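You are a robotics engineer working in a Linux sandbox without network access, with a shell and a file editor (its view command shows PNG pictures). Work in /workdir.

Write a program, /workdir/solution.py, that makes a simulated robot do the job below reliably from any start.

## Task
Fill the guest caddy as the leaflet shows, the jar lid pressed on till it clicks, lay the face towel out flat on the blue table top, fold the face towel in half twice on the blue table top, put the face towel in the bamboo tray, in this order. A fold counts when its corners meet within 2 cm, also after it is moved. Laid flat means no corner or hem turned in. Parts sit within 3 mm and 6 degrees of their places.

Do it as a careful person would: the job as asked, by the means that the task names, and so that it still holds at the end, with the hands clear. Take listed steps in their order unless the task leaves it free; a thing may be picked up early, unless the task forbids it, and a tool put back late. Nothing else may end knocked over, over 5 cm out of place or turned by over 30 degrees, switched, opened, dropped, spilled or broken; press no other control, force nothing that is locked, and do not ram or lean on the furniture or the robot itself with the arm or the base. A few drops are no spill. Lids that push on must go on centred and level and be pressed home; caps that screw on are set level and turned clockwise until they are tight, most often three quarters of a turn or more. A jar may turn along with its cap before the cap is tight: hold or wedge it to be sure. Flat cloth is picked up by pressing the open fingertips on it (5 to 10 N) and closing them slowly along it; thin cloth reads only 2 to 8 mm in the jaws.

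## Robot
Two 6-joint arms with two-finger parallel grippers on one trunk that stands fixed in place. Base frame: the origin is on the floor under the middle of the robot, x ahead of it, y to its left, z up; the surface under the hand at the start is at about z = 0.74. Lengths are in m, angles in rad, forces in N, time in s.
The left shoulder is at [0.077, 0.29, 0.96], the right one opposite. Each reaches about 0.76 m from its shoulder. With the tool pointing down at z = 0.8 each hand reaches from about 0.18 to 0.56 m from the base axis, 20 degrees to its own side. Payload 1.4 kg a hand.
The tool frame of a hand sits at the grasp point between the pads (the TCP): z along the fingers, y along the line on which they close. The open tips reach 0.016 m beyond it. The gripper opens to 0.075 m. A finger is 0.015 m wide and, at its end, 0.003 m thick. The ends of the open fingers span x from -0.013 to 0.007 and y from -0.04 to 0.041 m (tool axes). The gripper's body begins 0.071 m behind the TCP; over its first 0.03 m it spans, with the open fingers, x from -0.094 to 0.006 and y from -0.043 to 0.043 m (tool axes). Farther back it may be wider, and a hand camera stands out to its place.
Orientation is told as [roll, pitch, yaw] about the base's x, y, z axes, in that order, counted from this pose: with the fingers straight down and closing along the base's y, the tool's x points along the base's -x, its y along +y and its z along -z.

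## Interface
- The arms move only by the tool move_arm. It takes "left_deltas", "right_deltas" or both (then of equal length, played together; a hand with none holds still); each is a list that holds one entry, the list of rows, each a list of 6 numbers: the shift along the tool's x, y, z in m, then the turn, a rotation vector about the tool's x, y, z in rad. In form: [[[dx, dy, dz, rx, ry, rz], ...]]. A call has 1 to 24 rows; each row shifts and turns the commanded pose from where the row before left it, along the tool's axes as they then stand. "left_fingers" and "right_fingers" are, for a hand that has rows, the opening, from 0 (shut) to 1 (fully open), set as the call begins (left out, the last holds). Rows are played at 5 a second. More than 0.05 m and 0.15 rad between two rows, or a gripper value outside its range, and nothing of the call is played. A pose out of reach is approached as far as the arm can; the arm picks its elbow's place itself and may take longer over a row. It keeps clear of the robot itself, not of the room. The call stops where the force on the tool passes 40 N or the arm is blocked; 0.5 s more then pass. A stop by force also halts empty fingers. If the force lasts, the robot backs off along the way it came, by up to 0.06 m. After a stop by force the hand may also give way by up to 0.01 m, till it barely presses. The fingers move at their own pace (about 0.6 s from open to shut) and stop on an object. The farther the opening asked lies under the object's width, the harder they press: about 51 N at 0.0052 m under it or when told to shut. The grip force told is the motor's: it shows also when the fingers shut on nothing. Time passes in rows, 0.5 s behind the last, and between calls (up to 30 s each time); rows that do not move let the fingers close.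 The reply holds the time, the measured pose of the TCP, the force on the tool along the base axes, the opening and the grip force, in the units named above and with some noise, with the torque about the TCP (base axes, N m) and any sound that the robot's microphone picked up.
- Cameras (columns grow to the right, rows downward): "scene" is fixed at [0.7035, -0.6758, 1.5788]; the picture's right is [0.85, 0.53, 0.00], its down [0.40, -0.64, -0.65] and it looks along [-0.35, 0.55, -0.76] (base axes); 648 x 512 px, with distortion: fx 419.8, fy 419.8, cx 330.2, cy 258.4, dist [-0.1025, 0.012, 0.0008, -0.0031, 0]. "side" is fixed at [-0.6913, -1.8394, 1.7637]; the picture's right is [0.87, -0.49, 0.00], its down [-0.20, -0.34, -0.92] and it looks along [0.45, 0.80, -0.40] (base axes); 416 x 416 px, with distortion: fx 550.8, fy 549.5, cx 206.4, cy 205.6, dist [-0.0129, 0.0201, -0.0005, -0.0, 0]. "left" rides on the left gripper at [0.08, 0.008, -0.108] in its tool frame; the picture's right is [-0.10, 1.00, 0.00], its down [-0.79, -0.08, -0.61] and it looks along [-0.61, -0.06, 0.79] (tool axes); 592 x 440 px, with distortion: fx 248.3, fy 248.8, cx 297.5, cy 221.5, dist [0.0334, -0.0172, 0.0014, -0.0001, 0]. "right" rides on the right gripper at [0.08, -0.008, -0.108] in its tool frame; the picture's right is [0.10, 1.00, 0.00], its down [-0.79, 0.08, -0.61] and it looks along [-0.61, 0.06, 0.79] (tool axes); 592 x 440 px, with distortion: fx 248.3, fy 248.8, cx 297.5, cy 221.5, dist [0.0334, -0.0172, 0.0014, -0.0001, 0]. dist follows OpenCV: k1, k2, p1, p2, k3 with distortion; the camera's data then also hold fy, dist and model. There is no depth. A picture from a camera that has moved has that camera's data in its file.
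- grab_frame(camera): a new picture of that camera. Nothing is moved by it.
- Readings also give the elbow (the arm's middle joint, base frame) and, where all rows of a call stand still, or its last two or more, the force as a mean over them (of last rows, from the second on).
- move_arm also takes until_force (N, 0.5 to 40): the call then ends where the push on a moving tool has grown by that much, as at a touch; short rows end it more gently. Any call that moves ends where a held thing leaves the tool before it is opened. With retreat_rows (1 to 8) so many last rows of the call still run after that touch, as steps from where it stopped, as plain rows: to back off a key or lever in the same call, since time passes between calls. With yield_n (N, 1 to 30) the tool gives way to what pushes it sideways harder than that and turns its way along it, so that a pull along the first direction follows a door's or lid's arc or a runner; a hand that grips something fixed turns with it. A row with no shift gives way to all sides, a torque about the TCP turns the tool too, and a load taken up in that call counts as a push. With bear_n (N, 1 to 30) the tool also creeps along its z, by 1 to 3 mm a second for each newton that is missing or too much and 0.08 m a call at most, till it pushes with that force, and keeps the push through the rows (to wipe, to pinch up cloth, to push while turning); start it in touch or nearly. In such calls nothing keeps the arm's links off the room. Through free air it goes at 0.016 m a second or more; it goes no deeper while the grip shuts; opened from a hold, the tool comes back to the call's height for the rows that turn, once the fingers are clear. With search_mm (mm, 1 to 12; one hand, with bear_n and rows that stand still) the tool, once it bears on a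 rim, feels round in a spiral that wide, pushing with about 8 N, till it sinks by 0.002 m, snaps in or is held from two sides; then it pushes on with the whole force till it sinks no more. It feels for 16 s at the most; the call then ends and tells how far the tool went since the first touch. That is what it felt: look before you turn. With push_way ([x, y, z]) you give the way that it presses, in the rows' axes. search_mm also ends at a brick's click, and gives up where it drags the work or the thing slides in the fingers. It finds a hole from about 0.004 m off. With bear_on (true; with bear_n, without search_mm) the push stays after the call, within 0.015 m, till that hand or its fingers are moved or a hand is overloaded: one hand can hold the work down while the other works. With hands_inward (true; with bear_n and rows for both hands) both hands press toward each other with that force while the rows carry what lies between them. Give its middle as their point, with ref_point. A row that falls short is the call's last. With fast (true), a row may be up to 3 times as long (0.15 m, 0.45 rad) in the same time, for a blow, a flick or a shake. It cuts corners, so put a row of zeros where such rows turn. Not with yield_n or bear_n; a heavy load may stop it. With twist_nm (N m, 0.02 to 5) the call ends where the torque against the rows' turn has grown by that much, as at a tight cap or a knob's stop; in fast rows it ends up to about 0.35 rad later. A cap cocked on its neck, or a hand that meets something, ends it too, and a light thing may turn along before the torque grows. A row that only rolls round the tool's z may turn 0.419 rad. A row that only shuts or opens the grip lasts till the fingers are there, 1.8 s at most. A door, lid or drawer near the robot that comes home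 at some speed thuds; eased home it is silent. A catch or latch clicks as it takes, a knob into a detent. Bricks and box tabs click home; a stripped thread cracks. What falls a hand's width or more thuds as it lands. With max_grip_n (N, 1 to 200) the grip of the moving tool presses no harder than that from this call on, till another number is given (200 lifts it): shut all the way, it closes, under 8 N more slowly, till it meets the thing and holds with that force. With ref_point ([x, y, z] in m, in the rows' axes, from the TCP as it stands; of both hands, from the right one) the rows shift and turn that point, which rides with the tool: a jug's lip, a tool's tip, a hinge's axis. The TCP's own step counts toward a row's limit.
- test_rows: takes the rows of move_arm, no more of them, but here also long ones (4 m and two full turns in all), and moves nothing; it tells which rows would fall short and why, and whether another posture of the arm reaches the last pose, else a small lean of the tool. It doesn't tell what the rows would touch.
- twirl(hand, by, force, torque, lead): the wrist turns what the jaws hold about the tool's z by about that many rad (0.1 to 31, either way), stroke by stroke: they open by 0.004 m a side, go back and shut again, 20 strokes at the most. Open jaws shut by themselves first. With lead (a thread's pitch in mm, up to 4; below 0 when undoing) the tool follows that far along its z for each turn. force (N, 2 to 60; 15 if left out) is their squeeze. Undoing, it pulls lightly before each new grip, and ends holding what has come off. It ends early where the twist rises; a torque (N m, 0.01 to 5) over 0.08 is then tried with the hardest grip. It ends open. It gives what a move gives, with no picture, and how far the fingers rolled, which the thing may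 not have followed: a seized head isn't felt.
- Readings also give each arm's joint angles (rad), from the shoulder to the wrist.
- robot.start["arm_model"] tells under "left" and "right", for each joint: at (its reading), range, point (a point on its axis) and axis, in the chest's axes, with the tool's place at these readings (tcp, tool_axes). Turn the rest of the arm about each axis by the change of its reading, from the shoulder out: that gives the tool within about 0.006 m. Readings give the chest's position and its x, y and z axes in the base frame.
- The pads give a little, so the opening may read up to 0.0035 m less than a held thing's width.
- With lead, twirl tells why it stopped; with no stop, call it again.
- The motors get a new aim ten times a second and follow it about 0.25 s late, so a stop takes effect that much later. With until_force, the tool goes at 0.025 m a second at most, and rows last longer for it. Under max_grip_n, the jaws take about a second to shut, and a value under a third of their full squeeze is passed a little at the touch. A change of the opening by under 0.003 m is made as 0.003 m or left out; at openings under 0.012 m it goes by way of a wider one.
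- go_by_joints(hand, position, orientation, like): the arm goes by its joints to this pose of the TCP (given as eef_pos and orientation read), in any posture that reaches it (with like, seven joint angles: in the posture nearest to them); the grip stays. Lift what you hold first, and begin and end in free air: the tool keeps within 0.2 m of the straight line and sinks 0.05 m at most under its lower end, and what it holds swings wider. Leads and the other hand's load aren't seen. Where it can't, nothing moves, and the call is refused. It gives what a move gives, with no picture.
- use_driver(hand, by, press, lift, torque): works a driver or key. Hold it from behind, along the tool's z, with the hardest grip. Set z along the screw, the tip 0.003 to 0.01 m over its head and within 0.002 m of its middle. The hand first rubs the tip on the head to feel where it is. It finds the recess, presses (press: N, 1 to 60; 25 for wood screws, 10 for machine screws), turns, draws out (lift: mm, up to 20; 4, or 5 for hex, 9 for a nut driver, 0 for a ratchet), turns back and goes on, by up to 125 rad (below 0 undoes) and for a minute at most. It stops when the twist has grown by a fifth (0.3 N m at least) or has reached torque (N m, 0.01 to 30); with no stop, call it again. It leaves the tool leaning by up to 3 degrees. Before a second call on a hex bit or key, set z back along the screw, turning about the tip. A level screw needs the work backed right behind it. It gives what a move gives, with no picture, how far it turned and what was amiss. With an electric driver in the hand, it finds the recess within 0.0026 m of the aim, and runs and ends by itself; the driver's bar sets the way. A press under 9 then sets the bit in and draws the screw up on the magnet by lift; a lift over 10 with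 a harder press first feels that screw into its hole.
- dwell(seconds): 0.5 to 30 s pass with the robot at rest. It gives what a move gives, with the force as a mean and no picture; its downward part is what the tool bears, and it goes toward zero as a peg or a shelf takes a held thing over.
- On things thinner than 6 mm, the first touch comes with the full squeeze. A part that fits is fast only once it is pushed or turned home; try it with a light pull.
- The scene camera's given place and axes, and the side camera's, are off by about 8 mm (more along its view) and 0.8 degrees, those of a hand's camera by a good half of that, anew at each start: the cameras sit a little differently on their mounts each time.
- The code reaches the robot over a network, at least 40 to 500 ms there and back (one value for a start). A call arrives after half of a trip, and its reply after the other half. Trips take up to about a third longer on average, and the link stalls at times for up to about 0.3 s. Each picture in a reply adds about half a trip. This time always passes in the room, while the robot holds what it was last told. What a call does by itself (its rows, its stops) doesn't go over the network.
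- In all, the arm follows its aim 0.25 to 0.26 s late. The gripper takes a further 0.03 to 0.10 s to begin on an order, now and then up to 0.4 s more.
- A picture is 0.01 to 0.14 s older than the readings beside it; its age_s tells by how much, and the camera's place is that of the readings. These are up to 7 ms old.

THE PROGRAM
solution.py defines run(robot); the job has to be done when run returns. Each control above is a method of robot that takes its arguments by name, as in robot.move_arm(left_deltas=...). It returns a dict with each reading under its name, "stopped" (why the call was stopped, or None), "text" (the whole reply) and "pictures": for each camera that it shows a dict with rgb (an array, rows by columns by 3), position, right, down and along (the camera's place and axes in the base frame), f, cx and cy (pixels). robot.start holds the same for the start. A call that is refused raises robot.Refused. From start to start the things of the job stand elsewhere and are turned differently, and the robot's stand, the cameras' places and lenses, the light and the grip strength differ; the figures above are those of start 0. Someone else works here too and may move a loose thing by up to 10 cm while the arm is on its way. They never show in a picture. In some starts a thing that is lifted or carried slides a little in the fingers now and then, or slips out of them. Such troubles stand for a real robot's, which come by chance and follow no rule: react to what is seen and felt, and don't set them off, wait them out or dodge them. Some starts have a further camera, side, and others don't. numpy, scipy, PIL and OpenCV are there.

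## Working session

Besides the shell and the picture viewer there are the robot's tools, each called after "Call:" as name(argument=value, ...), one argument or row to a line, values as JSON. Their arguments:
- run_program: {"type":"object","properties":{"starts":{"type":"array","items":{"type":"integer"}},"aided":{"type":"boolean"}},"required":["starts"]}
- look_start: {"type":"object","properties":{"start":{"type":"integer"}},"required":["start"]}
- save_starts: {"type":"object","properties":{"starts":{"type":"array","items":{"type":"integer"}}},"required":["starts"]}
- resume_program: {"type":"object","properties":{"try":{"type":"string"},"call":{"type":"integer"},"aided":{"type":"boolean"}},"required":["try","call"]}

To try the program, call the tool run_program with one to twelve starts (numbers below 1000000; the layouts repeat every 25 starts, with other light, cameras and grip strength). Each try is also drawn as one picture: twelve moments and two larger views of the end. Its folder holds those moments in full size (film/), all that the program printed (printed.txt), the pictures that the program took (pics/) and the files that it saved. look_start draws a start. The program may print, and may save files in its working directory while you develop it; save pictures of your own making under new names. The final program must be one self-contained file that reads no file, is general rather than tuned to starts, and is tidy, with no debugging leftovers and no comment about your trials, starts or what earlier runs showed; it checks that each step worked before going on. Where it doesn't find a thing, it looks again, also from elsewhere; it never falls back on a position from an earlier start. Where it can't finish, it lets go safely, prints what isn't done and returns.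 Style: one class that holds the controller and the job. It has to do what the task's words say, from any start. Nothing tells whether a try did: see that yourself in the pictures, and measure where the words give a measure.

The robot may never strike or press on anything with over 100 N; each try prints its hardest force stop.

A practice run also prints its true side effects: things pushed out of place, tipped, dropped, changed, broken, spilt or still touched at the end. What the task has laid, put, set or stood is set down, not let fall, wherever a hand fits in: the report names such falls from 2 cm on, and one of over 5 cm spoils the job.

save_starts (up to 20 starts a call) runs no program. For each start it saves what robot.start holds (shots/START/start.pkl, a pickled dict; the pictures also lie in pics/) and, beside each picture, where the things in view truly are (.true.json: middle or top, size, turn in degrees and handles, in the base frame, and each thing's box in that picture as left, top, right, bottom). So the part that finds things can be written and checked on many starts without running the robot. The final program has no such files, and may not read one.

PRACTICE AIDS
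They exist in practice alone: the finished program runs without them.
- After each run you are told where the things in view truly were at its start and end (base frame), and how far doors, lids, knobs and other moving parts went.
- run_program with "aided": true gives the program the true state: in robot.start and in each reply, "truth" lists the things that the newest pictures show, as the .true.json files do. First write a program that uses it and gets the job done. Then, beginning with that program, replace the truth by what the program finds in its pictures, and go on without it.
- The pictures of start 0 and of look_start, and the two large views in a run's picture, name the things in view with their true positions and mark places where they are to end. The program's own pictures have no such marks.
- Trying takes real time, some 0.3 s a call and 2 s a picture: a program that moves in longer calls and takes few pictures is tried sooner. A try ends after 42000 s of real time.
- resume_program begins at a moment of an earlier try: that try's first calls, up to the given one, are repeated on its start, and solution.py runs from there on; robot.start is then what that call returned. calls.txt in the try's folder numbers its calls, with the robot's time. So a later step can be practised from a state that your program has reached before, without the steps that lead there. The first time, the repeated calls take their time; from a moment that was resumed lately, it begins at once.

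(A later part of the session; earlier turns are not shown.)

```bash
cd /workdir && python - <<'E'
s=open('dev/lib.py').read()
s=s.replace("for _f in sorted(glob.glob('/workdir/src/*.py')): exec(compile(open(_f).read(),_f,'exec'))","open('/tmp/all.py','w').write(''.join(open(_f).read() for _f in sorted(glob.glob('/workdir/src/*.py'))))\nexec(compile(open('/tmp/all.py').read(),'/tmp/all.py','exec'))")
s+='''
def log(*a): print(*a)
def run_log(r):
    D=pickle.load(open(glob.glob(f'/workdir/runs/{r}/log.pkl')[0],'rb'))
    for n,kw,rr in D['calls']:
        for p in (rr.get('pictures') or {}).values(): p['rgb']=cv2.imdecode(p['rgb'],1)
    return D
'''
open('dev/lib.py','w').write(s)
E
python dev/t_filt.py 004_start0 004_start8 | cut -c1-130 | awk 'NR%4==1'
cat > dev/x1.py <<'E'

def viewpoint(target, distance, yaw, pitch):
    axes = tool_axes(yaw, pitch)
    return np.array(target) - axes @ (distance * np.array([-0.3, 0.0, 0.95]) + [0.08, 0.0, -0.108]), axes
def calib(J):
    J.move({'left': [(np.array([0.38, 0.26, 1.0]), tool_axes(0, 0.25))], 'right': [(np.array([0.33, -0.36, 1.0]), tool_axes(0, 0.1))]})
    for h in HANDS: log(h, J.look(h).landmarks)
    c, t = J.things['caddy'].p, J.things['tray'].p
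    for a, b in [((c, 0.28, 0.6, 0.25), (t, 0.32, -0.6, 0.15)), ((c, 0.28, -0.6, 0.25), (t, 0.32, 0.7, 0.15))]:
        J.move({'left': [viewpoint(*a)], 'right': [viewpoint(*b)]})
        for h in HANDS: log(h, J.look(h).landmarks)
    J.move({'left': [(np.array([0.3, 0.36, 1.0]), tool_axes(0, 0.1))], 'right': [viewpoint(c, 0.36, 0.9, 0.45)]})
    log('right', J.look('right').landmarks)
    log('mean', (J.mean * 1000).round())
    log('truth', J.robot.thing('guest caddy'), J.robot.thing('bamboo tray'))
def tw(J, tag, cams=('scene',)):
    for c in cams: J.robot.grab_frame(camera=c)
    t = J.robot.thing('face towel'); c = np.array(t['own_corners'])
    log(tag, 'open', t['lies_open'], 'top', t['top_z'], c.ravel(), 'sides', norm(c - np.roll(c, 1, 0)), 'jaws', [J.reading[h + '_opening'] for h in HANDS], 'F', J.force('left'), J.force('right'))
    return c
def pitch_for(J, hand, p, yaw):
    for pitch in (0.0, 0.15, 0.3, 0.45, 0.6):
        if reach(J.true_arm(hand), p + [0, 0, 0.05], tool_axes(yaw, pitch), 0.15)[1] < 1e-3: break
    return pitch
def tip_pose(xy, z, axes):
    return at(xy, z) - axes @ [0.0, 0.0, 0.016], axes
def pinch(J, hand, xy, axes, opening, press=7.0):
    J.go(hand, tip_pose(xy, 0.86, axes), tip_pose(xy, 0.79, axes), opening=opening)
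    J.go(hand, tip_pose(xy, 0.744, axes), step=0.012, press=press, rest=2)
    p, a = J.pose(hand)
    log('pinch', hand, 'tip err', p + a @ [0, 0, 0.016] - at(xy, 0.74), 'F', J.force(hand))
    J.grip({hand: 0.0}, rows=7, max_grip_n=40)
    p, a = J.pose(hand)
    log('  shut', J.reading[hand + '_opening'], J.reading[hand + '_finger_force'], 'tip', p + a @ [0, 0, 0.016] - at(xy, 0.74), 'F', J.force(hand))
    J.go(hand, tip_pose(xy, 0.78, axes), step=0.02)
    log('  lifted', J.reading[hand + '_opening'])
def main(robot):
    J = GuestCaddyJob(robot)
    calib(J)
    J.go('right', (np.array([0.33, -0.3, 1.0]), tool_axes(0, 0.1)))
    c = tw(J, 'start', ('scene', 'right'))
    mid = np.array(robot.thing('face towel')['centre'])
    tx, ty = J.things['caddy'].p[:2] + [0.1, -0.31]
    A = {}
    for hand, k in (('left', 3), ('right', 2)):
        d = unit((mid - c[k])[:2]); xy = c[k][:2] + 0.014 * d
        yaw = wrap(heading(d) - np.pi / 2, np.pi)
        A[hand] = tool_axes(yaw, pitch_for(J, hand, at(xy, 0.76), yaw))
        log(hand, 'yaw', yaw)
        pinch(J, hand, xy, A[hand], 0.04)
        tw(J, 'pinched', (hand,))
    yc = ty - 0.035
    def both(x, z, half, pitch, **kw):
        J.move({h: [tip_pose((x, yc + SIDE[h] * half), z, tool_axes(0, pitch))] for h in HANDS}, **kw)
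    J.move({h: [(J.pose(h)[0] + [0, 0, 0.12], A[h])] for h in HANDS})
    tw(J, 'up')
    both(tx - 0.12, 1.0, 0.11, 0.45); tw(J, 'up2')
    both(tx - 0.12, 1.07, 0.12, 0.55); tw(J, 'up3')
    for half in (0.13, 0.14, 0.15):
        both(tx - 0.12, 1.07, half, 0.55, rest=3); tw(J, 'wide %.2f' % half, ())
    both(tx - 0.06, 1.06, 0.14, 0.65); tw(J, 'far')
    both(tx - 0.06, 1.0, 0.14, 0.55)
    both(tx - 0.2, 0.86, 0.14, 0.2); tw(J, 'laying')
    both(tx - 0.33, 0.76, 0.14, 0.0); tw(J, 'laid')
    J.grip({h: 0.03 for h in HANDS})
    both(tx - 0.33, 0.86, 0.15, 0.0)
    J.move({'left': [(np.array([0.3, 0.36, 1.0]), tool_axes(0, 0.1))], 'right': [viewpoint([tx - 0.2, yc, 0.74], 0.42, 0.0, 0.15)]}, fingers={h: 0.075 for h in HANDS})
    tw(J, 'end', ('scene', 'right'))
run = tapped(main)
E
dev/build.sh dev/x1.py
```

```text
r 0.2s caddy 195 1.00 s1 | tray 43 0.88 s0 [('c', [2.4, -7.0])] [  0.  -3.  -7. -28.  25.  -2.] [ 0.5 -5.  -4.4  4.8  2.4 -8.5]
l 0.0s caddy 246 0.99 s8 [('c', [3.4, -2.5])] [  8. -17.  -4. -22. -10.  52.] [ 2.8 -3.5  0.3  2.8  1.4 -8.1]
l 0.0s caddy 241 1.00 s0 [('c', [3.6, -1.2])] [ 11.  -3.  -3. -37.  -4.  55.] [ 1.9 -3.  -0.3  2.7  1.2 -8.1]
l 0.1s caddy 198 0.98 s4 | tray 62 0.59 s8 | tray 62 0.58 s4 [('c', [3.5, -0.8])] [  5.  -6.  -0. -41.  -6.  44.] [-0.5  0.4 -2.1 
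l 0.0s caddy 256 0.99 s2 [('c', [3.5, -1.0])] [  5.  -8.   5. -43.  -7.  44.] [-1.   0.3 -1.6  2.7  0.7 -8.2]
l 0.0s caddy 169 0.95 s2 [('c', [3.3, -0.9])] [  6.  -5.   3. -44.  -7.  45.] [-1.3  0.2 -1.7  2.8  0.6 -8.2]
r 0.1s tray 67 0.93 s1 [] [-0.  2. -0. -1. -2.  0.] [ 0.5 -6.  -4.4  1.3 -1.  -0.1]
l 0.0s caddy 248 1.00 s1 [('c', [-2.8, -0.1])] [ -3.   5.   3.   6.  20. -35.] [ 2.  -6.7  0.1 -6.   1.1  6.8]
l 0.0s caddy 241 1.00 s1 [('c', [-3.0, -0.3])] [  4.   6.   2.   5.  22. -28.] [ 1.6 -7.4 -0.1 -6.   1.   6.9]
l 0.2s caddy 185 0.97 s2 | tray 29 0.67 s14 | tray 5 0.02 s0 [('c', [-3.2, -0.2])] [  2.   3.   4.   6.  22. -31.] [ 0.9 -5.8 -0.6
l 0.0s caddy 249 0.99 s0 [('c', [-3.6, -0.1])] [  1.   0.   9.   4.  21. -33.] [ 0.6 -6.2 -0.2 -6.   0.7  7. ]
l 0.0s caddy 139 0.99 s13 [('c', [-4.2, 0.7])] [ -1.   7.  11.   0.  20. -33.] [  1.6 -10.2   0.2  -5.5   0.9   7.3]
866 solution.py
```

Call:
run_program(
  starts=[1,6,7,15],
  aided=true,
)

```text
start 1: the program ran to its end; ended at 3 s after 3 calls; force stops 0; side effects: none; picture: runs/006_start1/film.png
truly, at the start (base frame, m): tooth mug middle [0.414, 0.314, 0.782], turned -97.0 degrees; balm jar middle [0.301, 0.327, 0.767], turned -106.0 degrees; soap dish middle [0.385, 0.088, 0.753], turned -152.0 degrees; lotion bottle middle [0.445, 0.168, 0.784], turned -90.0 degrees; guest soap middle [0.39, 0.394, 0.751], turned -112.0 degrees; jar lid middle [0.341, 0.194, 0.747], turned -49.0 degrees; face towel middle [0.511, -0.2, 0.762], its own corners [[0.58, -0.107, 0.743], [0.553, -0.245, 0.743], [0.546, -0.296, 0.744], [0.394, -0.121, 0.749]], 31% lying open; blue table top top [0.63, -0.12, 0.74], turned -90.0 degrees; bamboo tray top [0.455, -0.47, 0.745], turned -90.0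 degrees; guest caddy middle [0.53, 0.19, 0.751], turned -90.0 degrees; bamboo tray middle [0.455, -0.47, 0.751], turned -90.0 degrees
truly, at the end (base frame, m): tooth mug middle [0.414, 0.314, 0.782], turned -97.0 degrees; balm jar middle [0.301, 0.327, 0.767], turned -106.0 degrees; soap dish middle [0.385, 0.088, 0.753], turned -152.0 degrees; lotion bottle middle [0.445, 0.168, 0.784], turned -90.0 degrees; guest soap middle [0.39, 0.394, 0.751], turned -112.0 degrees; jar lid middle [0.341, 0.194, 0.747], turned -49.0 degrees; face towel middle [0.511, -0.2, 0.762], its own corners [[0.58, -0.107, 0.743], [0.553, -0.245, 0.743], [0.546, -0.296, 0.744], [0.394, -0.121, 0.749]], 31% lying open; blue table top top [0.63, -0.12, 0.74], turned -90.0 degrees; bamboo tray top [0.455, -0.47, 0.745], turned -90.0 degrees; guest caddy middle [0.53, 0.19, 0.751], turned -90.0 degrees; bamboo tray middle [0.455, -0.47, 0.751], turned -90.0 degrees
Traceback (most recent call last):
  File "solution.py", line 793, in run
    main(tap)
    ~~~~^^^^^
  File "solution.py", line 836, in main
    calib(J)
    ~~~~~^^^
  File "solution.py", line 805, in calib
    c, t = J.things['caddy'].p, J.things['tray'].p
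                                ~~~~~~~~^^^^^^^^
KeyError: 'tray'

start 6: the program ran to its end; ended at 70 s after 45 calls; force stops 0; side effects: none; picture: runs/006_start6/film.png
truly, at the start (base frame, m): tooth mug middle [0.426, 0.554, 0.782], turned 162.0 degrees; balm jar middle [0.328, 0.45, 0.767], turned 18.0 degrees; soap dish middle [0.294, 0.345, 0.753], turned 9.0 degrees; lotion bottle middle [0.255, 0.212, 0.784], turned -48.0 degrees; guest soap middle [0.258, 0.562, 0.751], turned 3.0 degrees; jar lid middle [0.385, 0.342, 0.747], turned -173.0 degrees; face towel middle [0.525, -0.006, 0.761], its own corners [[0.555, 0.11, 0.743], [0.57, -0.038, 0.743], [0.578, -0.097, 0.748], [0.406, 0.057, 0.749]], 33% lying open; blue table top top [0.58, 0.03, 0.74], turned -90.0 degrees; bamboo tray top [0.405, -0.32, 0.745], turned -90.0 degrees; bamboo tray middle [0.405, -0.32, 0.751], turned -90.0 degrees; guest caddy middle [0.48, 0.34, 0.751], turned -90.0 degrees
truly, at the end (base frame, m): tooth mug middle [0.426, 0.554, 0.782], turned 162.0 degrees; balm jar middle [0.328, 0.45, 0.767], turned 18.0 degrees; soap dish middle [0.294, 0.345, 0.753], turned 9.0 degrees; lotion bottle middle [0.255, 0.212, 0.784], turned -48.0 degrees; guest soap middle [0.258, 0.562, 0.751], turned 3.0 degrees; jar lid middle [0.385, 0.342, 0.747], turned -173.0 degrees; face towel middle [0.41, 0.137, 0.754], its own corners [[0.488, 0.267, 0.765], [0.487, 0.024, 0.743], [0.461, 0.207, 0.761], [0.223, 0.139, 0.757]], 49% lying open; blue table top top [0.58, 0.03, 0.74], turned -90.0 degrees; bamboo tray top [0.405, -0.32, 0.745], turned -90.0 degrees; guest caddy middle [0.48, 0.34, 0.751], turned -90.0 degrees; leaflet middle [0.671,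 0.308, 0.873], turned -93.0 degrees; bamboo tray middle [0.405, -0.32, 0.751], turned -90.0 degrees

start 7: the program ran to its end; ended at 2 s after 3 calls; force stops 0; side effects: none; picture: runs/006_start7/film.png
truly, at the start (base frame, m): tooth mug middle [0.402, 0.377, 0.782], turned 29.0 degrees; balm jar middle [0.385, 0.21, 0.767], turned -111.0 degrees; soap dish middle [0.301, 0.107, 0.753], turned -19.0 degrees; lotion bottle middle [0.39, 0.053, 0.784], turned 155.0 degrees; guest soap middle [0.266, 0.241, 0.751], turned -28.0 degrees; jar lid middle [0.286, 0.332, 0.747], turned 150.0 degrees; face towel middle [0.444, -0.266, 0.759], its own corners [[0.523, -0.179, 0.743], [0.472, -0.318, 0.743], [0.454, -0.372, 0.747], [0.342, -0.162, 0.749]], 35% lying open; blue table top top [0.58, -0.17, 0.74], turned -90.0 degrees; bamboo tray top [0.405, -0.52, 0.745], turned -90.0 degrees; guest caddy middle [0.48, 0.14, 0.751], turned -90.0 degrees
truly, at the end (base frame, m): tooth mug middle [0.402, 0.377, 0.782], turned 29.0 degrees; balm jar middle [0.385, 0.21, 0.767], turned -111.0 degrees; soap dish middle [0.301, 0.107, 0.753], turned -19.0 degrees; lotion bottle middle [0.39, 0.053, 0.784], turned 155.0 degrees; guest soap middle [0.266, 0.241, 0.751], turned -28.0 degrees; jar lid middle [0.286, 0.332, 0.747], turned 150.0 degrees; face towel middle [0.444, -0.266, 0.759], its own corners [[0.523, -0.179, 0.743], [0.472, -0.318, 0.743], [0.454, -0.372, 0.747], [0.342, -0.162, 0.749]], 35% lying open; blue table top top [0.58, -0.17, 0.74], turned -90.0 degrees; bamboo tray top [0.405, -0.52, 0.745], turned -90.0 degrees; guest caddy middle [0.48, 0.14, 0.751], turned -90.0 degrees; bamboo tray middle [0.405, -0.52, 0.751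], turned -90.0 degrees; leaflet middle [0.744, 0.088, 0.873], turned -78.0 degrees
Traceback (most recent call last):
  File "solution.py", line 793, in run
    main(tap)
    ~~~~^^^^^
  File "solution.py", line 836, in main
    calib(J)
    ~~~~~^^^
  File "solution.py", line 805, in calib
    c, t = J.things['caddy'].p, J.things['tray'].p
                                ~~~~~~~~^^^^^^^^
KeyError: 'tray'

start 15: the program ran to its end; ended at 4 s after 3 calls; force stops 0; side effects: none; picture: runs/006_start15/film.png
truly, at the start (base frame, m): tooth mug middle [0.229, 0.432, 0.782], turned -3.0 degrees; balm jar middle [0.325, 0.409, 0.767], turned -77.0 degrees; soap dish middle [0.297, 0.264, 0.753], turned -113.0 degrees; lotion bottle middle [0.22, 0.306, 0.784], turned -90.0 degrees; guest soap middle [0.224, 0.524, 0.751], turned -160.0 degrees; jar lid middle [0.39, 0.57, 0.747], turned -75.0 degrees; face towel middle [0.419, 0.001, 0.76], its own corners [[0.451, 0.113, 0.743], [0.476, -0.032, 0.743], [0.484, -0.084, 0.749], [0.282, 0.04, 0.748]], 35% lying open; blue table top top [0.53, 0.03, 0.74], turned -90.0 degrees; bamboo tray top [0.355, -0.32, 0.745], turned -90.0 degrees; guest caddy middle [0.43, 0.34, 0.751], turned -90.0 degrees; bamboo tray middle [0.355, -0.32, 0.751], turned -90.0 degrees; leaflet middle [0.688, 0.348, 0.873], turned -107.0 degrees
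truly, at the end (base frame, m): tooth mug middle [0.229, 0.432, 0.782], turned -3.0 degrees; balm jar middle [0.325, 0.409, 0.767], turned -77.0 degrees; soap dish middle [0.297, 0.264, 0.753], turned -113.0 degrees; lotion bottle middle [0.22, 0.306, 0.784], turned -90.0 degrees; guest soap middle [0.224, 0.524, 0.751], turned -160.0 degrees; jar lid middle [0.39, 0.57, 0.747], turned -75.0 degrees; face towel middle [0.419, 0.001, 0.76], its own corners [[0.451, 0.113, 0.743], [0.476, -0.032, 0.743], [0.484, -0.084, 0.749], [0.282, 0.04, 0.748]], 35% lying open; blue table top top [0.53, 0.03, 0.74], turned -90.0 degrees; bamboo tray top [0.355, -0.32, 0.745], turned -90.0 degrees; bamboo tray middle [0.355, -0.32, 0.751], turned -90.0 degrees; guest caddy middle [0.43, 0.34, 0.751], turned -90.0 degrees; leaflet middle [0.688, 0.348, 0.873], turned -107.0 degrees
Traceback (most recent call last):
  File "solution.py", line 793, in run
    main(tap)
    ~~~~^^^^^
  File "solution.py", line 836, in main
    calib(J)
    ~~~~~^^^
  File "solution.py", line 805, in calib
    c, t = J.things['caddy'].p, J.things['tray'].p
                                ~~~~~~~~^^^^^^^^
KeyError: 'tray'
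```

```bash
cd /workdir && cut -c1-330 runs/006_start6/log.txt | grep -v -E "truth|mean|^ +[-0-9]"; cat > dev/t_tr.py <<'E'
from lib import *
import lib
class Fake:
    def __init__(s,start): s.start=start
    def grab_frame(s,camera): return s.r
ft=lib.fit_thing; lo=lib.locate
def ft2(view,name,p,axes,spread,*a,**k):
    f=ft(view,name,p,axes,spread,*a,**k); print('  fit',name,f.count,round(f.share,2),round(f.twist@np.linalg.solve(spread,f.twist))); return f
def lo2(view,name,seeds,*a,**k):
    f=lo(view,name,seeds,*a,**k); print('  locate',name,len(seeds),f and (f.p,round(f.score,2))); return f
lib.fit_thing=ft2; lib.locate=lo2
ims=[]
for r in sys.argv[1:]:
    D=run_log(r); rb=Fake(D['start']); J=GuestCaddyJob(rb); print(r)
    for n,kw,rr in D['calls'][:3]:
        if n!='grab_frame': J.reading=rr; continue
        if kw['camera']=='right': rb.r=rr; v=J.look('right'); ims.append(big(v,1))
montage(ims,3,'view/a.png')
E
python dev/t_tr.py 006_start1 006_start7 006_start15
```

```text
[2 3] left ['caddy']
[3 3] right ['tray']
[5 6] left ['caddy']
[6 6] right ['tray']
[8 9] left ['caddy', 'tray']
[9 9] right ['caddy', 'tray']
[11 14] right ['caddy']
[14 18] start open 0.33 top 0.807 [ 0.555  0.11   0.743  0.57  -0.038  0.743  0.578 -0.097  0.748  0.406  0.057  0.749] sides [0.158 0.149 0.06  0.231] jaws [0.0751, 0.0751] F [2.  1.1 0.8] [-2.8 -0.1 -1.9]
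[14 18] left yaw 1.0838970949836275
[16 25] pinch left tip err [-0.001  0.003  0.002] F [-1.56  0.24  7.7 ]
[17 28]   shut 0.0024 35.0 tip [0.002 0.001 0.002] F [-0.2  -0.35  7.91]
[18 30]   lifted 0.0024
[19 30] pinched open 0.34 top 0.804 [ 0.555  0.111  0.743  0.57  -0.038  0.743  0.571 -0.102  0.746  0.419  0.053  0.79 ] sides [0.155 0.15  0.064 0.222] jaws [0.0024, 0.0751] F [-0.7  0.5 -0.5] [-2.1  0.1 -1.8]
[19 30] right yaw 0.5273909215334927
[21 36] pinch right tip err [-0.001 -0.003 -0.001] F [0.84 0.28 8.43]
[22 43]   shut 0.0 5.8 tip [-0.002  0.    -0.003] F [0.22 0.35 7.83]
[23 44]   lifted 0.0
[24 44] pinched open 0.36 top 0.802 [ 0.561  0.104  0.743  0.571 -0.039  0.742  0.568 -0.109  0.743  0.419  0.052  0.791] sides [0.159 0.143 0.07  0.225] jaws [0.0024, 0.0] F [ 1.9 -0.2 -1. ] [-5.3 -3.3 -0.7]
[26 46] up open 0.36 top 0.907 [ 0.561  0.106  0.743  0.571 -0.039  0.743  0.492 -0.14   0.743  0.419  0.05   0.907] sides [0.224 0.145 0.128 0.261] jaws [0.0024, 0.0] F [-2.1  1.5 -3.3] [-2.3 -1.3  0.7]
[28 50] up2 open 0.32 top 1.002 [ 0.56   0.111  0.743  0.532 -0.016  0.743  0.304  0.073  0.752  0.449  0.112  1.002] sides [0.282 0.13  0.245 0.292] jaws [0.0024, 0.0] F [ 1.3 -0.2 -0.4] [8.  3.3 2.7]
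[30 51] up3 open 0.25 top 1.072 [0.424 0.195 0.804 0.494 0.013 0.743 0.337 0.203 0.815 0.448 0.121 1.072] sides [0.279 0.204 0.257 0.292] jaws [0.0024, 0.0] F [-3.5  2.4 -4.6] [-4.3 -2.  -4.7]
[31 53] wide 0.13 open 0.24 top 1.072 [0.449 0.223 0.805 0.494 0.013 0.743 0.437 0.21  0.8   0.446 0.13  1.072] sides [0.283 0.224 0.213 0.284] jaws [0.0024, 0.0] F [ 3.68 -3.11  3.17] [4.91 3.46 3.72]
[32 55] wide 0.14 open 0.26 top 1.072 [0.44  0.223 0.803 0.493 0.013 0.743 0.395 0.223 0.801 0.446 0.14  1.072] sides [0.282 0.225 0.239 0.288] jaws [0.0024, 0.0] F [ 4.87 -3.17  3.58] [4.81 2.87 4.02]
[33 56] wide 0.15 open 0.25 top 1.072 [0.449 0.241 0.804 0.49  0.021 0.743 0.413 0.231 0.799 0.446 0.15  1.072] sides [0.283 0.232 0.231 0.287] jaws [0.0024, 0.0] F [ 3.9  -2.64  2.49] [4.97 2.77 3.81]
[35 58] far open 0.22 top 1.061 [0.572 0.251 0.804 0.488 0.024 0.743 0.487 0.235 0.79  0.505 0.142 1.061] sides [0.287 0.25  0.216 0.287] jaws [0.0024, 0.0] F [-1.   0.6 -0.3] [-8.3 -2.  -6.4]
[38 61] laying open 0.33 top 0.869 [0.557 0.262 0.743 0.487 0.024 0.743 0.519 0.205 0.751 0.372 0.141 0.869] sides [0.254 0.248 0.184 0.199] jaws [0.0024, 0.0] F [ 4.4 -2.2  0.7] [5.6 2.6 0.2]
[40 64] laid open 0.48 top 0.792 [0.488 0.267 0.765 0.487 0.024 0.743 0.461 0.207 0.761 0.248 0.14  0.771] sides [0.272 0.244 0.186 0.224] jaws [0.0024, 0.0] F [-0.3  0.1  2.2] [ 0.  -1.2  2.2]
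[45 69] end open 0.49 top 0.791 [0.488 0.267 0.765 0.487 0.024 0.743 0.461 0.207 0.761 0.223 0.139 0.757] sides [0.294 0.244 0.186 0.248] jaws [0.0748, 0.0751] F [-3.3 -1.9 -2.8] [-4.2 -5.9 -5.1]
006_start1
  locate caddy 192 (array([0.48, 0.19, 0.74]), np.float64(0.76))
  fit caddy 115 0.99 1
  fit caddy 102 0.72 2
  locate tray 96 (array([ 0.45, -0.46,  0.74]), 0.93)
  fit tray 161 0.9 4
006_start7
  locate caddy 392 (array([0.51, 0.16, 0.74]), np.float64(0.79))
  fit caddy 134 1.0 1
  fit caddy 103 0.68 1
  locate tray 196 (array([ 0.4 , -0.51,  0.74]), 0.81)
  fit tray 182 0.96 7
006_start15
  locate caddy 320 (array([ 0.29, -0.29,  0.74]), 0.46)
  fit caddy 23 0.12 0
  fit caddy 23 0.12 0
  locate tray 160 (array([ 0.32, -0.31,  0.74]), np.float64(0.93))
  fit tray 144 0.97 3
```

View /workdir/view/a.png

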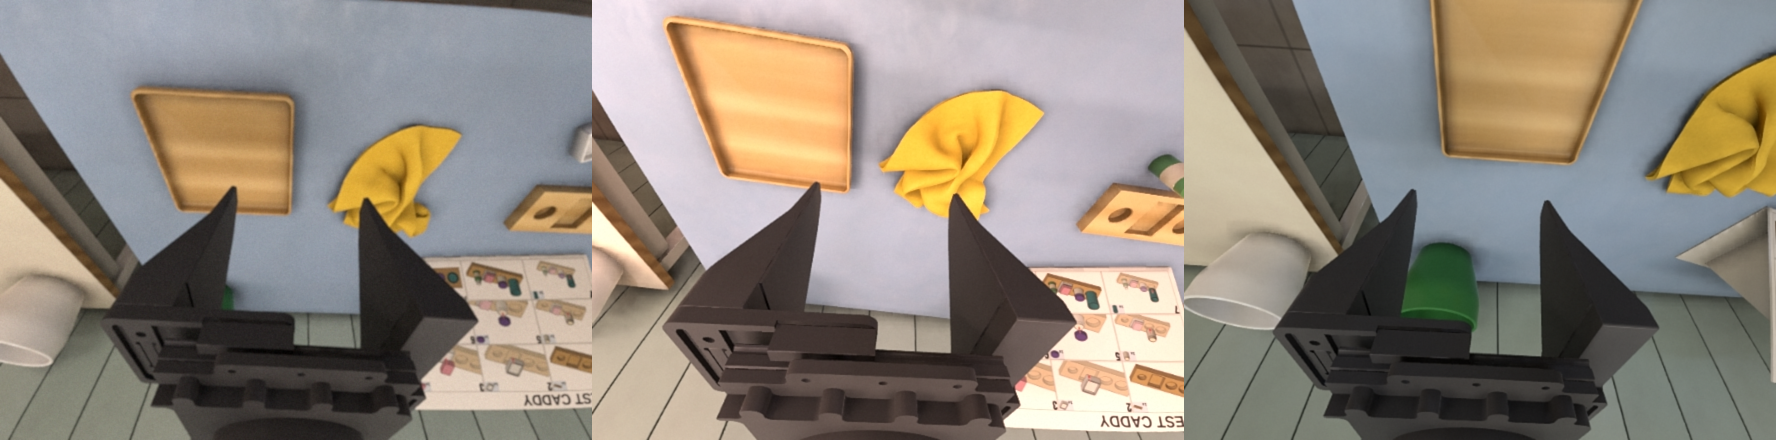

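View /workdir/runs/006_start6/film.png

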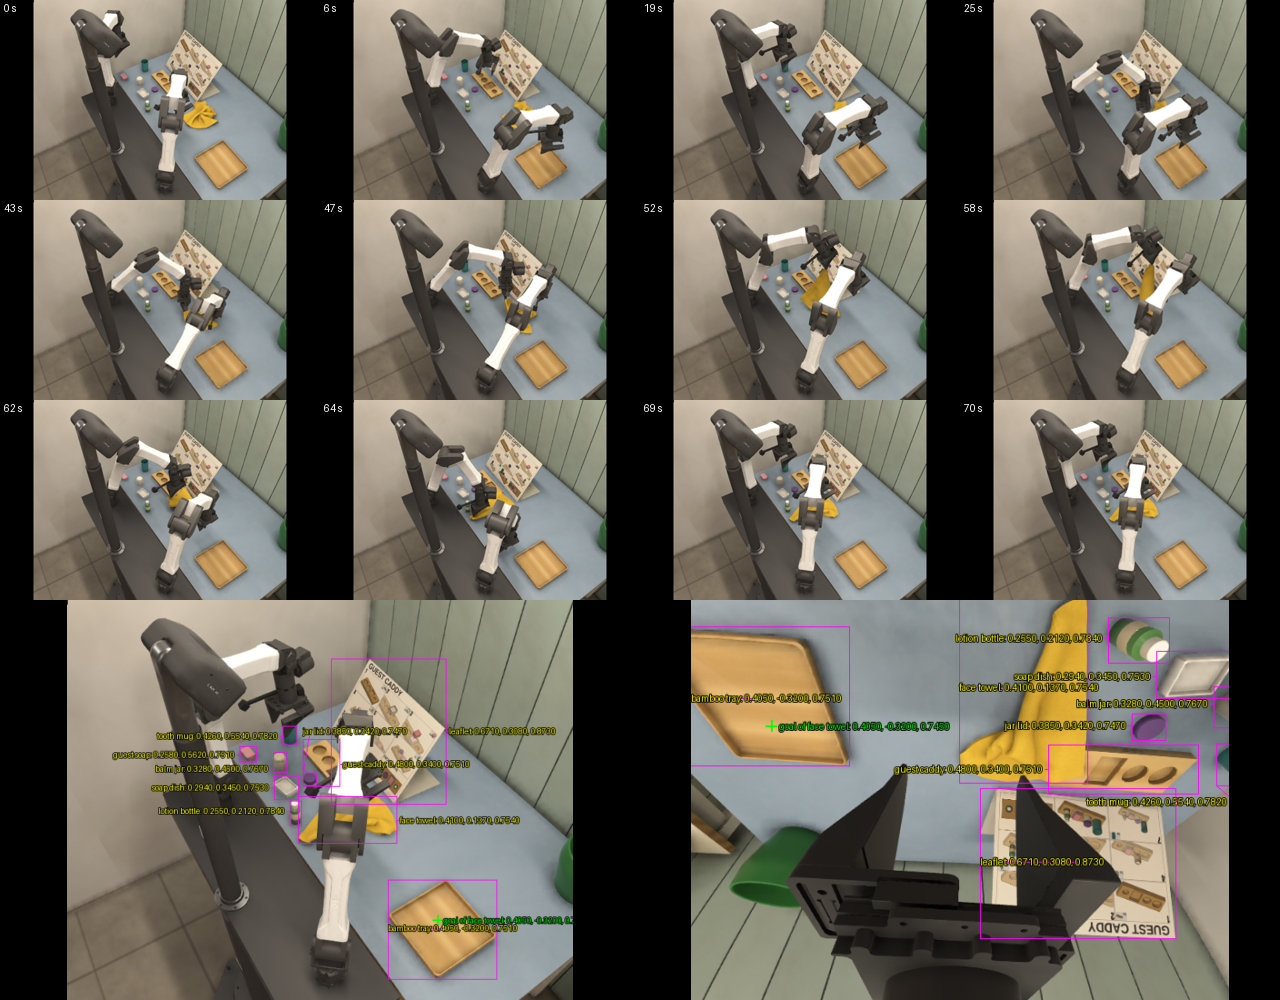

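```bash
cd /workdir && sed -i "s/if kw\['camera'\]=='right': rb.r=rr; v=J.look('right')/if 1: rb.r=rr; v=J.look(kw['camera'])/" dev/t_tr.py && python dev/t_tr.py 006_start1 006_start7; cat > dev/pics.py <<'E'
# usage: pics.py run cols scale crop(x0,y0,x1,y1 or -) call numbers...
from lib import *
r,cols,sc,crop=sys.argv[1:5]; crop=None if crop=='-' else [int(x) for x in crop.split(',')]
fs=[]
for n in sys.argv[5:]:
    rr,n=(n.split(':') if ':' in n else (r,n))
    fs+=sorted(glob.glob(f'runs/{rr}/pics/{int(n):03d}_*.png'))
montage(fs,int(cols),'view/a.png',float(sc),crop,[f[5:].replace('/pics/',' ')[:-4] for f in fs])
E
python dev/pics.py 006_start6 3 1.3 100,0,500,300 14 19 24
```

```text
006_start1
  locate caddy 136 (array([0.55, 0.19, 0.74]), 0.7)
  fit caddy 232 0.96 1
  locate tray 68 (array([0.57, 0.21, 0.74]), 0.35)
  locate caddy 1 (array([0.48, 0.19, 0.74]), np.float64(0.76))
  fit caddy 115 0.99 2
  locate tray 64 (array([ 0.46, -0.47,  0.74]), 0.95)
  fit tray 140 0.79 4
006_start7
  locate caddy 152 (array([0.49, 0.13, 0.74]), 0.91)
  fit caddy 236 0.99 0
  locate tray 76 (array([0.5 , 0.15, 0.74]), 0.4)
  locate caddy 1 (array([0.51, 0.16, 0.74]), np.float64(0.79))
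  fit caddy 133 1.0 2
  locate tray 196 (array([ 0.33, -0.52,  0.74]), np.float64(0.49))
  fit tray 64 0.48 5Traceback (most recent call last):
  File "/workdir/dev/pics.py", line 8, in <module>
    montage(fs,int(cols),'view/a.png',float(sc),crop,[f[5:].replace('/pics/',' ')[:-4] for f in fs])
    ~~~~~~~^^^^^^^^^^^^^^^^^^^^^^^^^^^^^^^^^^^^^^^^^^^^^^^^^^^^^^^^^^^^^^^^^^^^^^^^^^^^^^^^^^^^^^^^^
  File "/workdir/dev/montage.py", line 11, in montage
    h=max(i.shape[0] for i in ims); w=max(i.shape[1] for i in ims)
ValueError: max() iterable argument is empty
```

View /workdir/view/a.png

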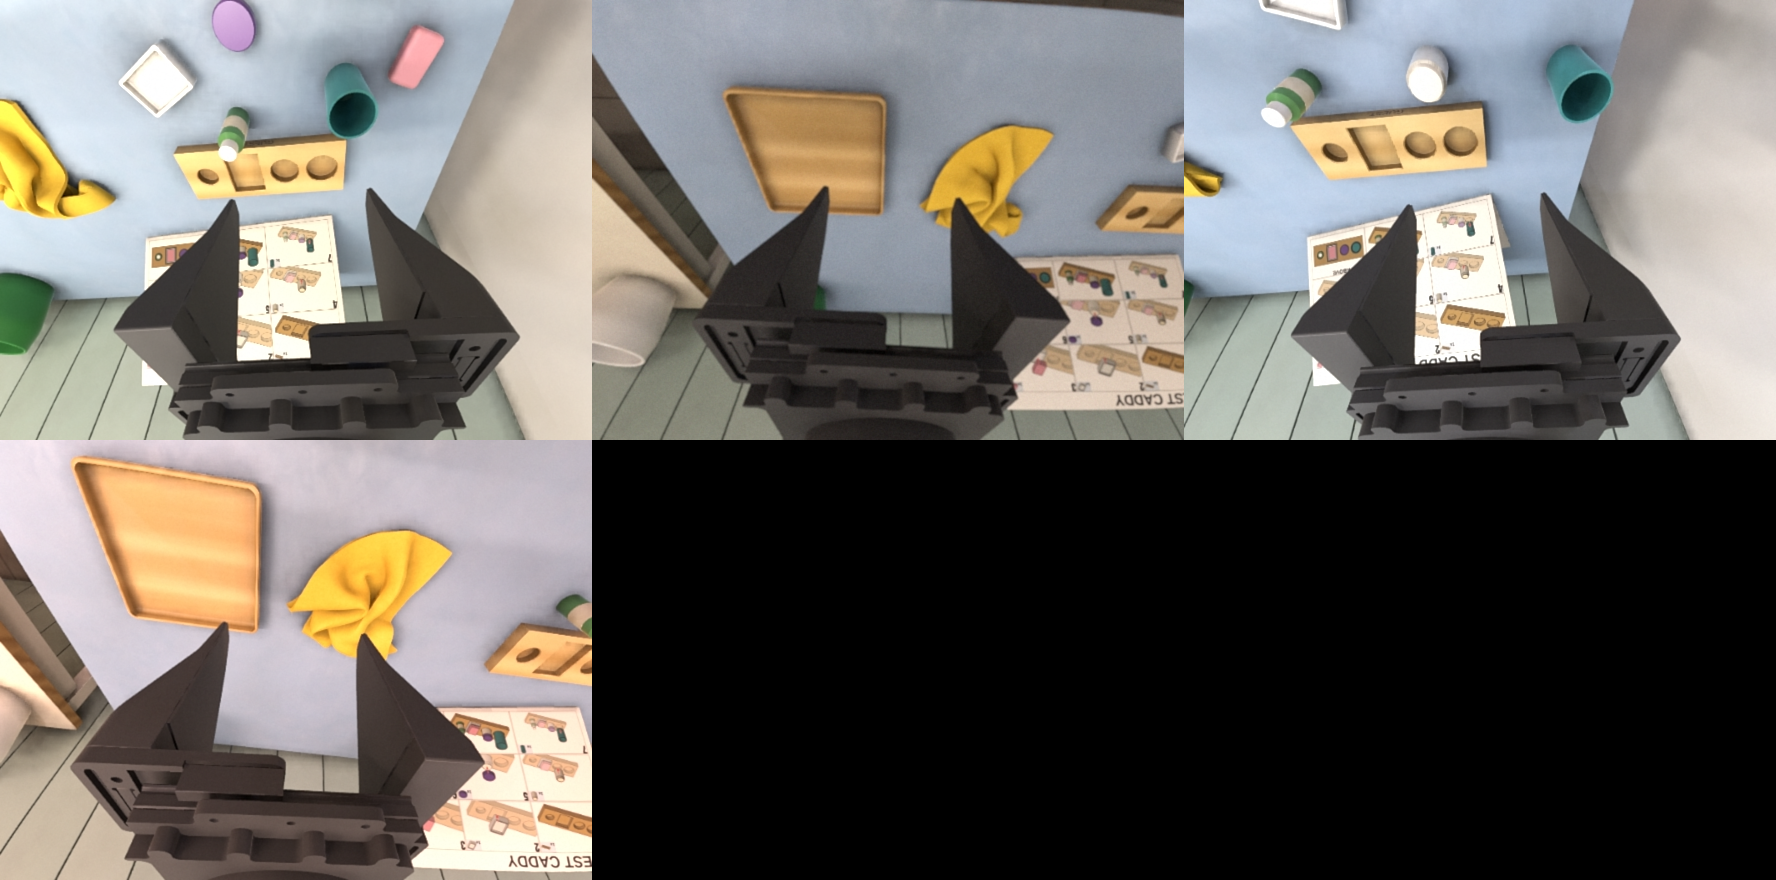

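```bash
cd /workdir && ls runs/006_start6/pics | grep png | tr '\n' ' '; cat > dev/t_tr2.py <<'E'
from lib import *
import lib
class Fake:
    def __init__(s,start): s.start=start
    def grab_frame(s,camera): return s.r
ims=[]
for r in ['006_start1','006_start7']:
    D=run_log(r); rb=Fake(D['start']); J=GuestCaddyJob(rb)
    for n,kw,rr in D['calls'][:3]:
        if n!='grab_frame': J.reading=rr; continue
        rb.r=rr; v=J.look(kw['camera'])
    m=colour_mask(v,['wood'])
    T=truth(int(r.split('start')[1])); p,R=true_pose(T['bamboo tray'])
    f=fit_thing(v,'tray',p,R,np.diag([.02]*6)**2,v.dark,spans=(14,7,4,3,2,2)); print(f.count,f.share)
    o=big(v,3); dots(o,project(v,outline(v,'tray',f.p,f.axes)[0]),3)
    ims+= [o[:700,150:1050],cv2.resize(np.dstack([m*255]*3).astype(np.uint8),None,fx=3,fy=3)[:700,150:1050]]
    u=project(v,p).astype(int); print(J.table['right'],v.rgb[u[1],u[0]],v.red[u[1],u[0]],v.blue[u[1],u[0]])
montage(ims,2,'view/a.png')
E
python dev/t_tr2.py
```

```text
000_left.png 000_right.png 000_scene.png 000_side.png 002_left.png 003_right.png 006_left.png 007_right.png 009_left.png 010_right.png 013_right.png 015_scene.png 016_right.png 022_left.png 029_right.png 031_scene.png 033_scene.png 035_scene.png 041_scene.png 044_scene.png 046_scene.png 051_scene.png 052_right.png 169 0.9337016574585635
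[147.34 153.84 163.93] [204. 155.  97.] 0.3035293 -0.5238735Traceback (most recent call last):
  File "/workdir/dev/t_tr2.py", line 13, in <module>
    T=truth(int(r.split('start')[1])); p,R=true_pose(T['bamboo tray'])
                                                     ~^^^^^^^^^^^^^^^
KeyError: 'bamboo tray'
```

View /workdir/view/a.png

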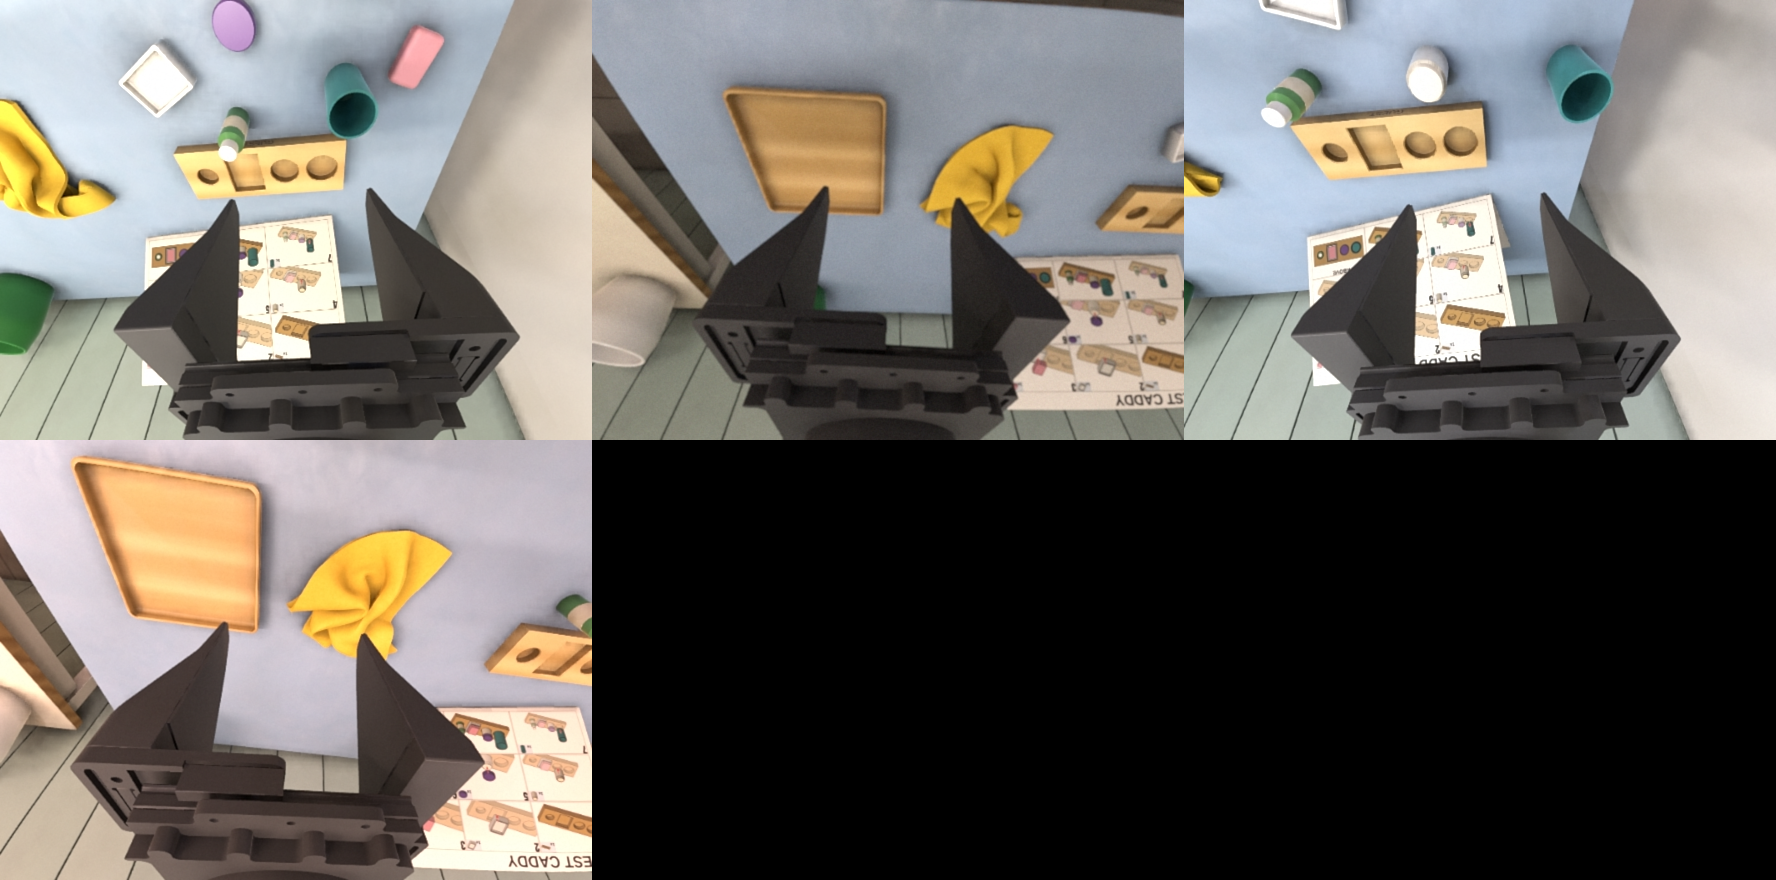

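```bash
cd /workdir && head -8 runs/006_start6/calls.txt; cat > dev/pics.py <<'E'
# usage: pics.py run cols scale crop(x0,y0,x1,y1 or -) call numbers (my own count) or run:number
from lib import *
r,cols,sc,crop=sys.argv[1:5]; crop=None if crop=='-' else [int(x) for x in crop.split(',')]
ims=[];labs=[];C={}
for n in sys.argv[5:]:
    rr,n=(n.split(':') if ':' in n else (r,n))
    if rr not in C: C[rr]=run_log(rr)['calls']
    n=int(n); n=n-1 if n>0 else n
    for c,p in C[rr][n][2]['pictures'].items(): ims.append(bgr(p)); labs.append(f'{rr} {n+1} {c}')
montage(ims,int(cols),'view/a.png',float(sc),crop,labs)
E
sed -i "s/T=truth(int(r.split('start')\[1\])); p,R=true_pose(T\['bamboo tray'\])/p,R=true_pose([t for t in rr['truth'] if t['name']=='bamboo tray' and 'centre' in t][0])/" dev/t_tr2.py; python dev/t_tr2.py && cp view/a.png view/b.png && python dev/pics.py 006_start6 3 1.3 100,0,500,300 14 19 24
```

```text
1 2.8 s move_arm
2 3.1 s grab_frame
3 3.6 s grab_frame
4 5.7 s move_arm
5 6.0 s grab_frame
6 6.3 s grab_frame
7 9.4 s move_arm
8 9.7 s grab_frame
169 0.9337016574585635
[147.34 153.84 163.93] [204. 155.  97.] 0.3035293 -0.5238735
187 0.9689119170984456
[202.19 194.07 203.66] [254. 193. 120.] 0.22871152 -0.50695777
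```

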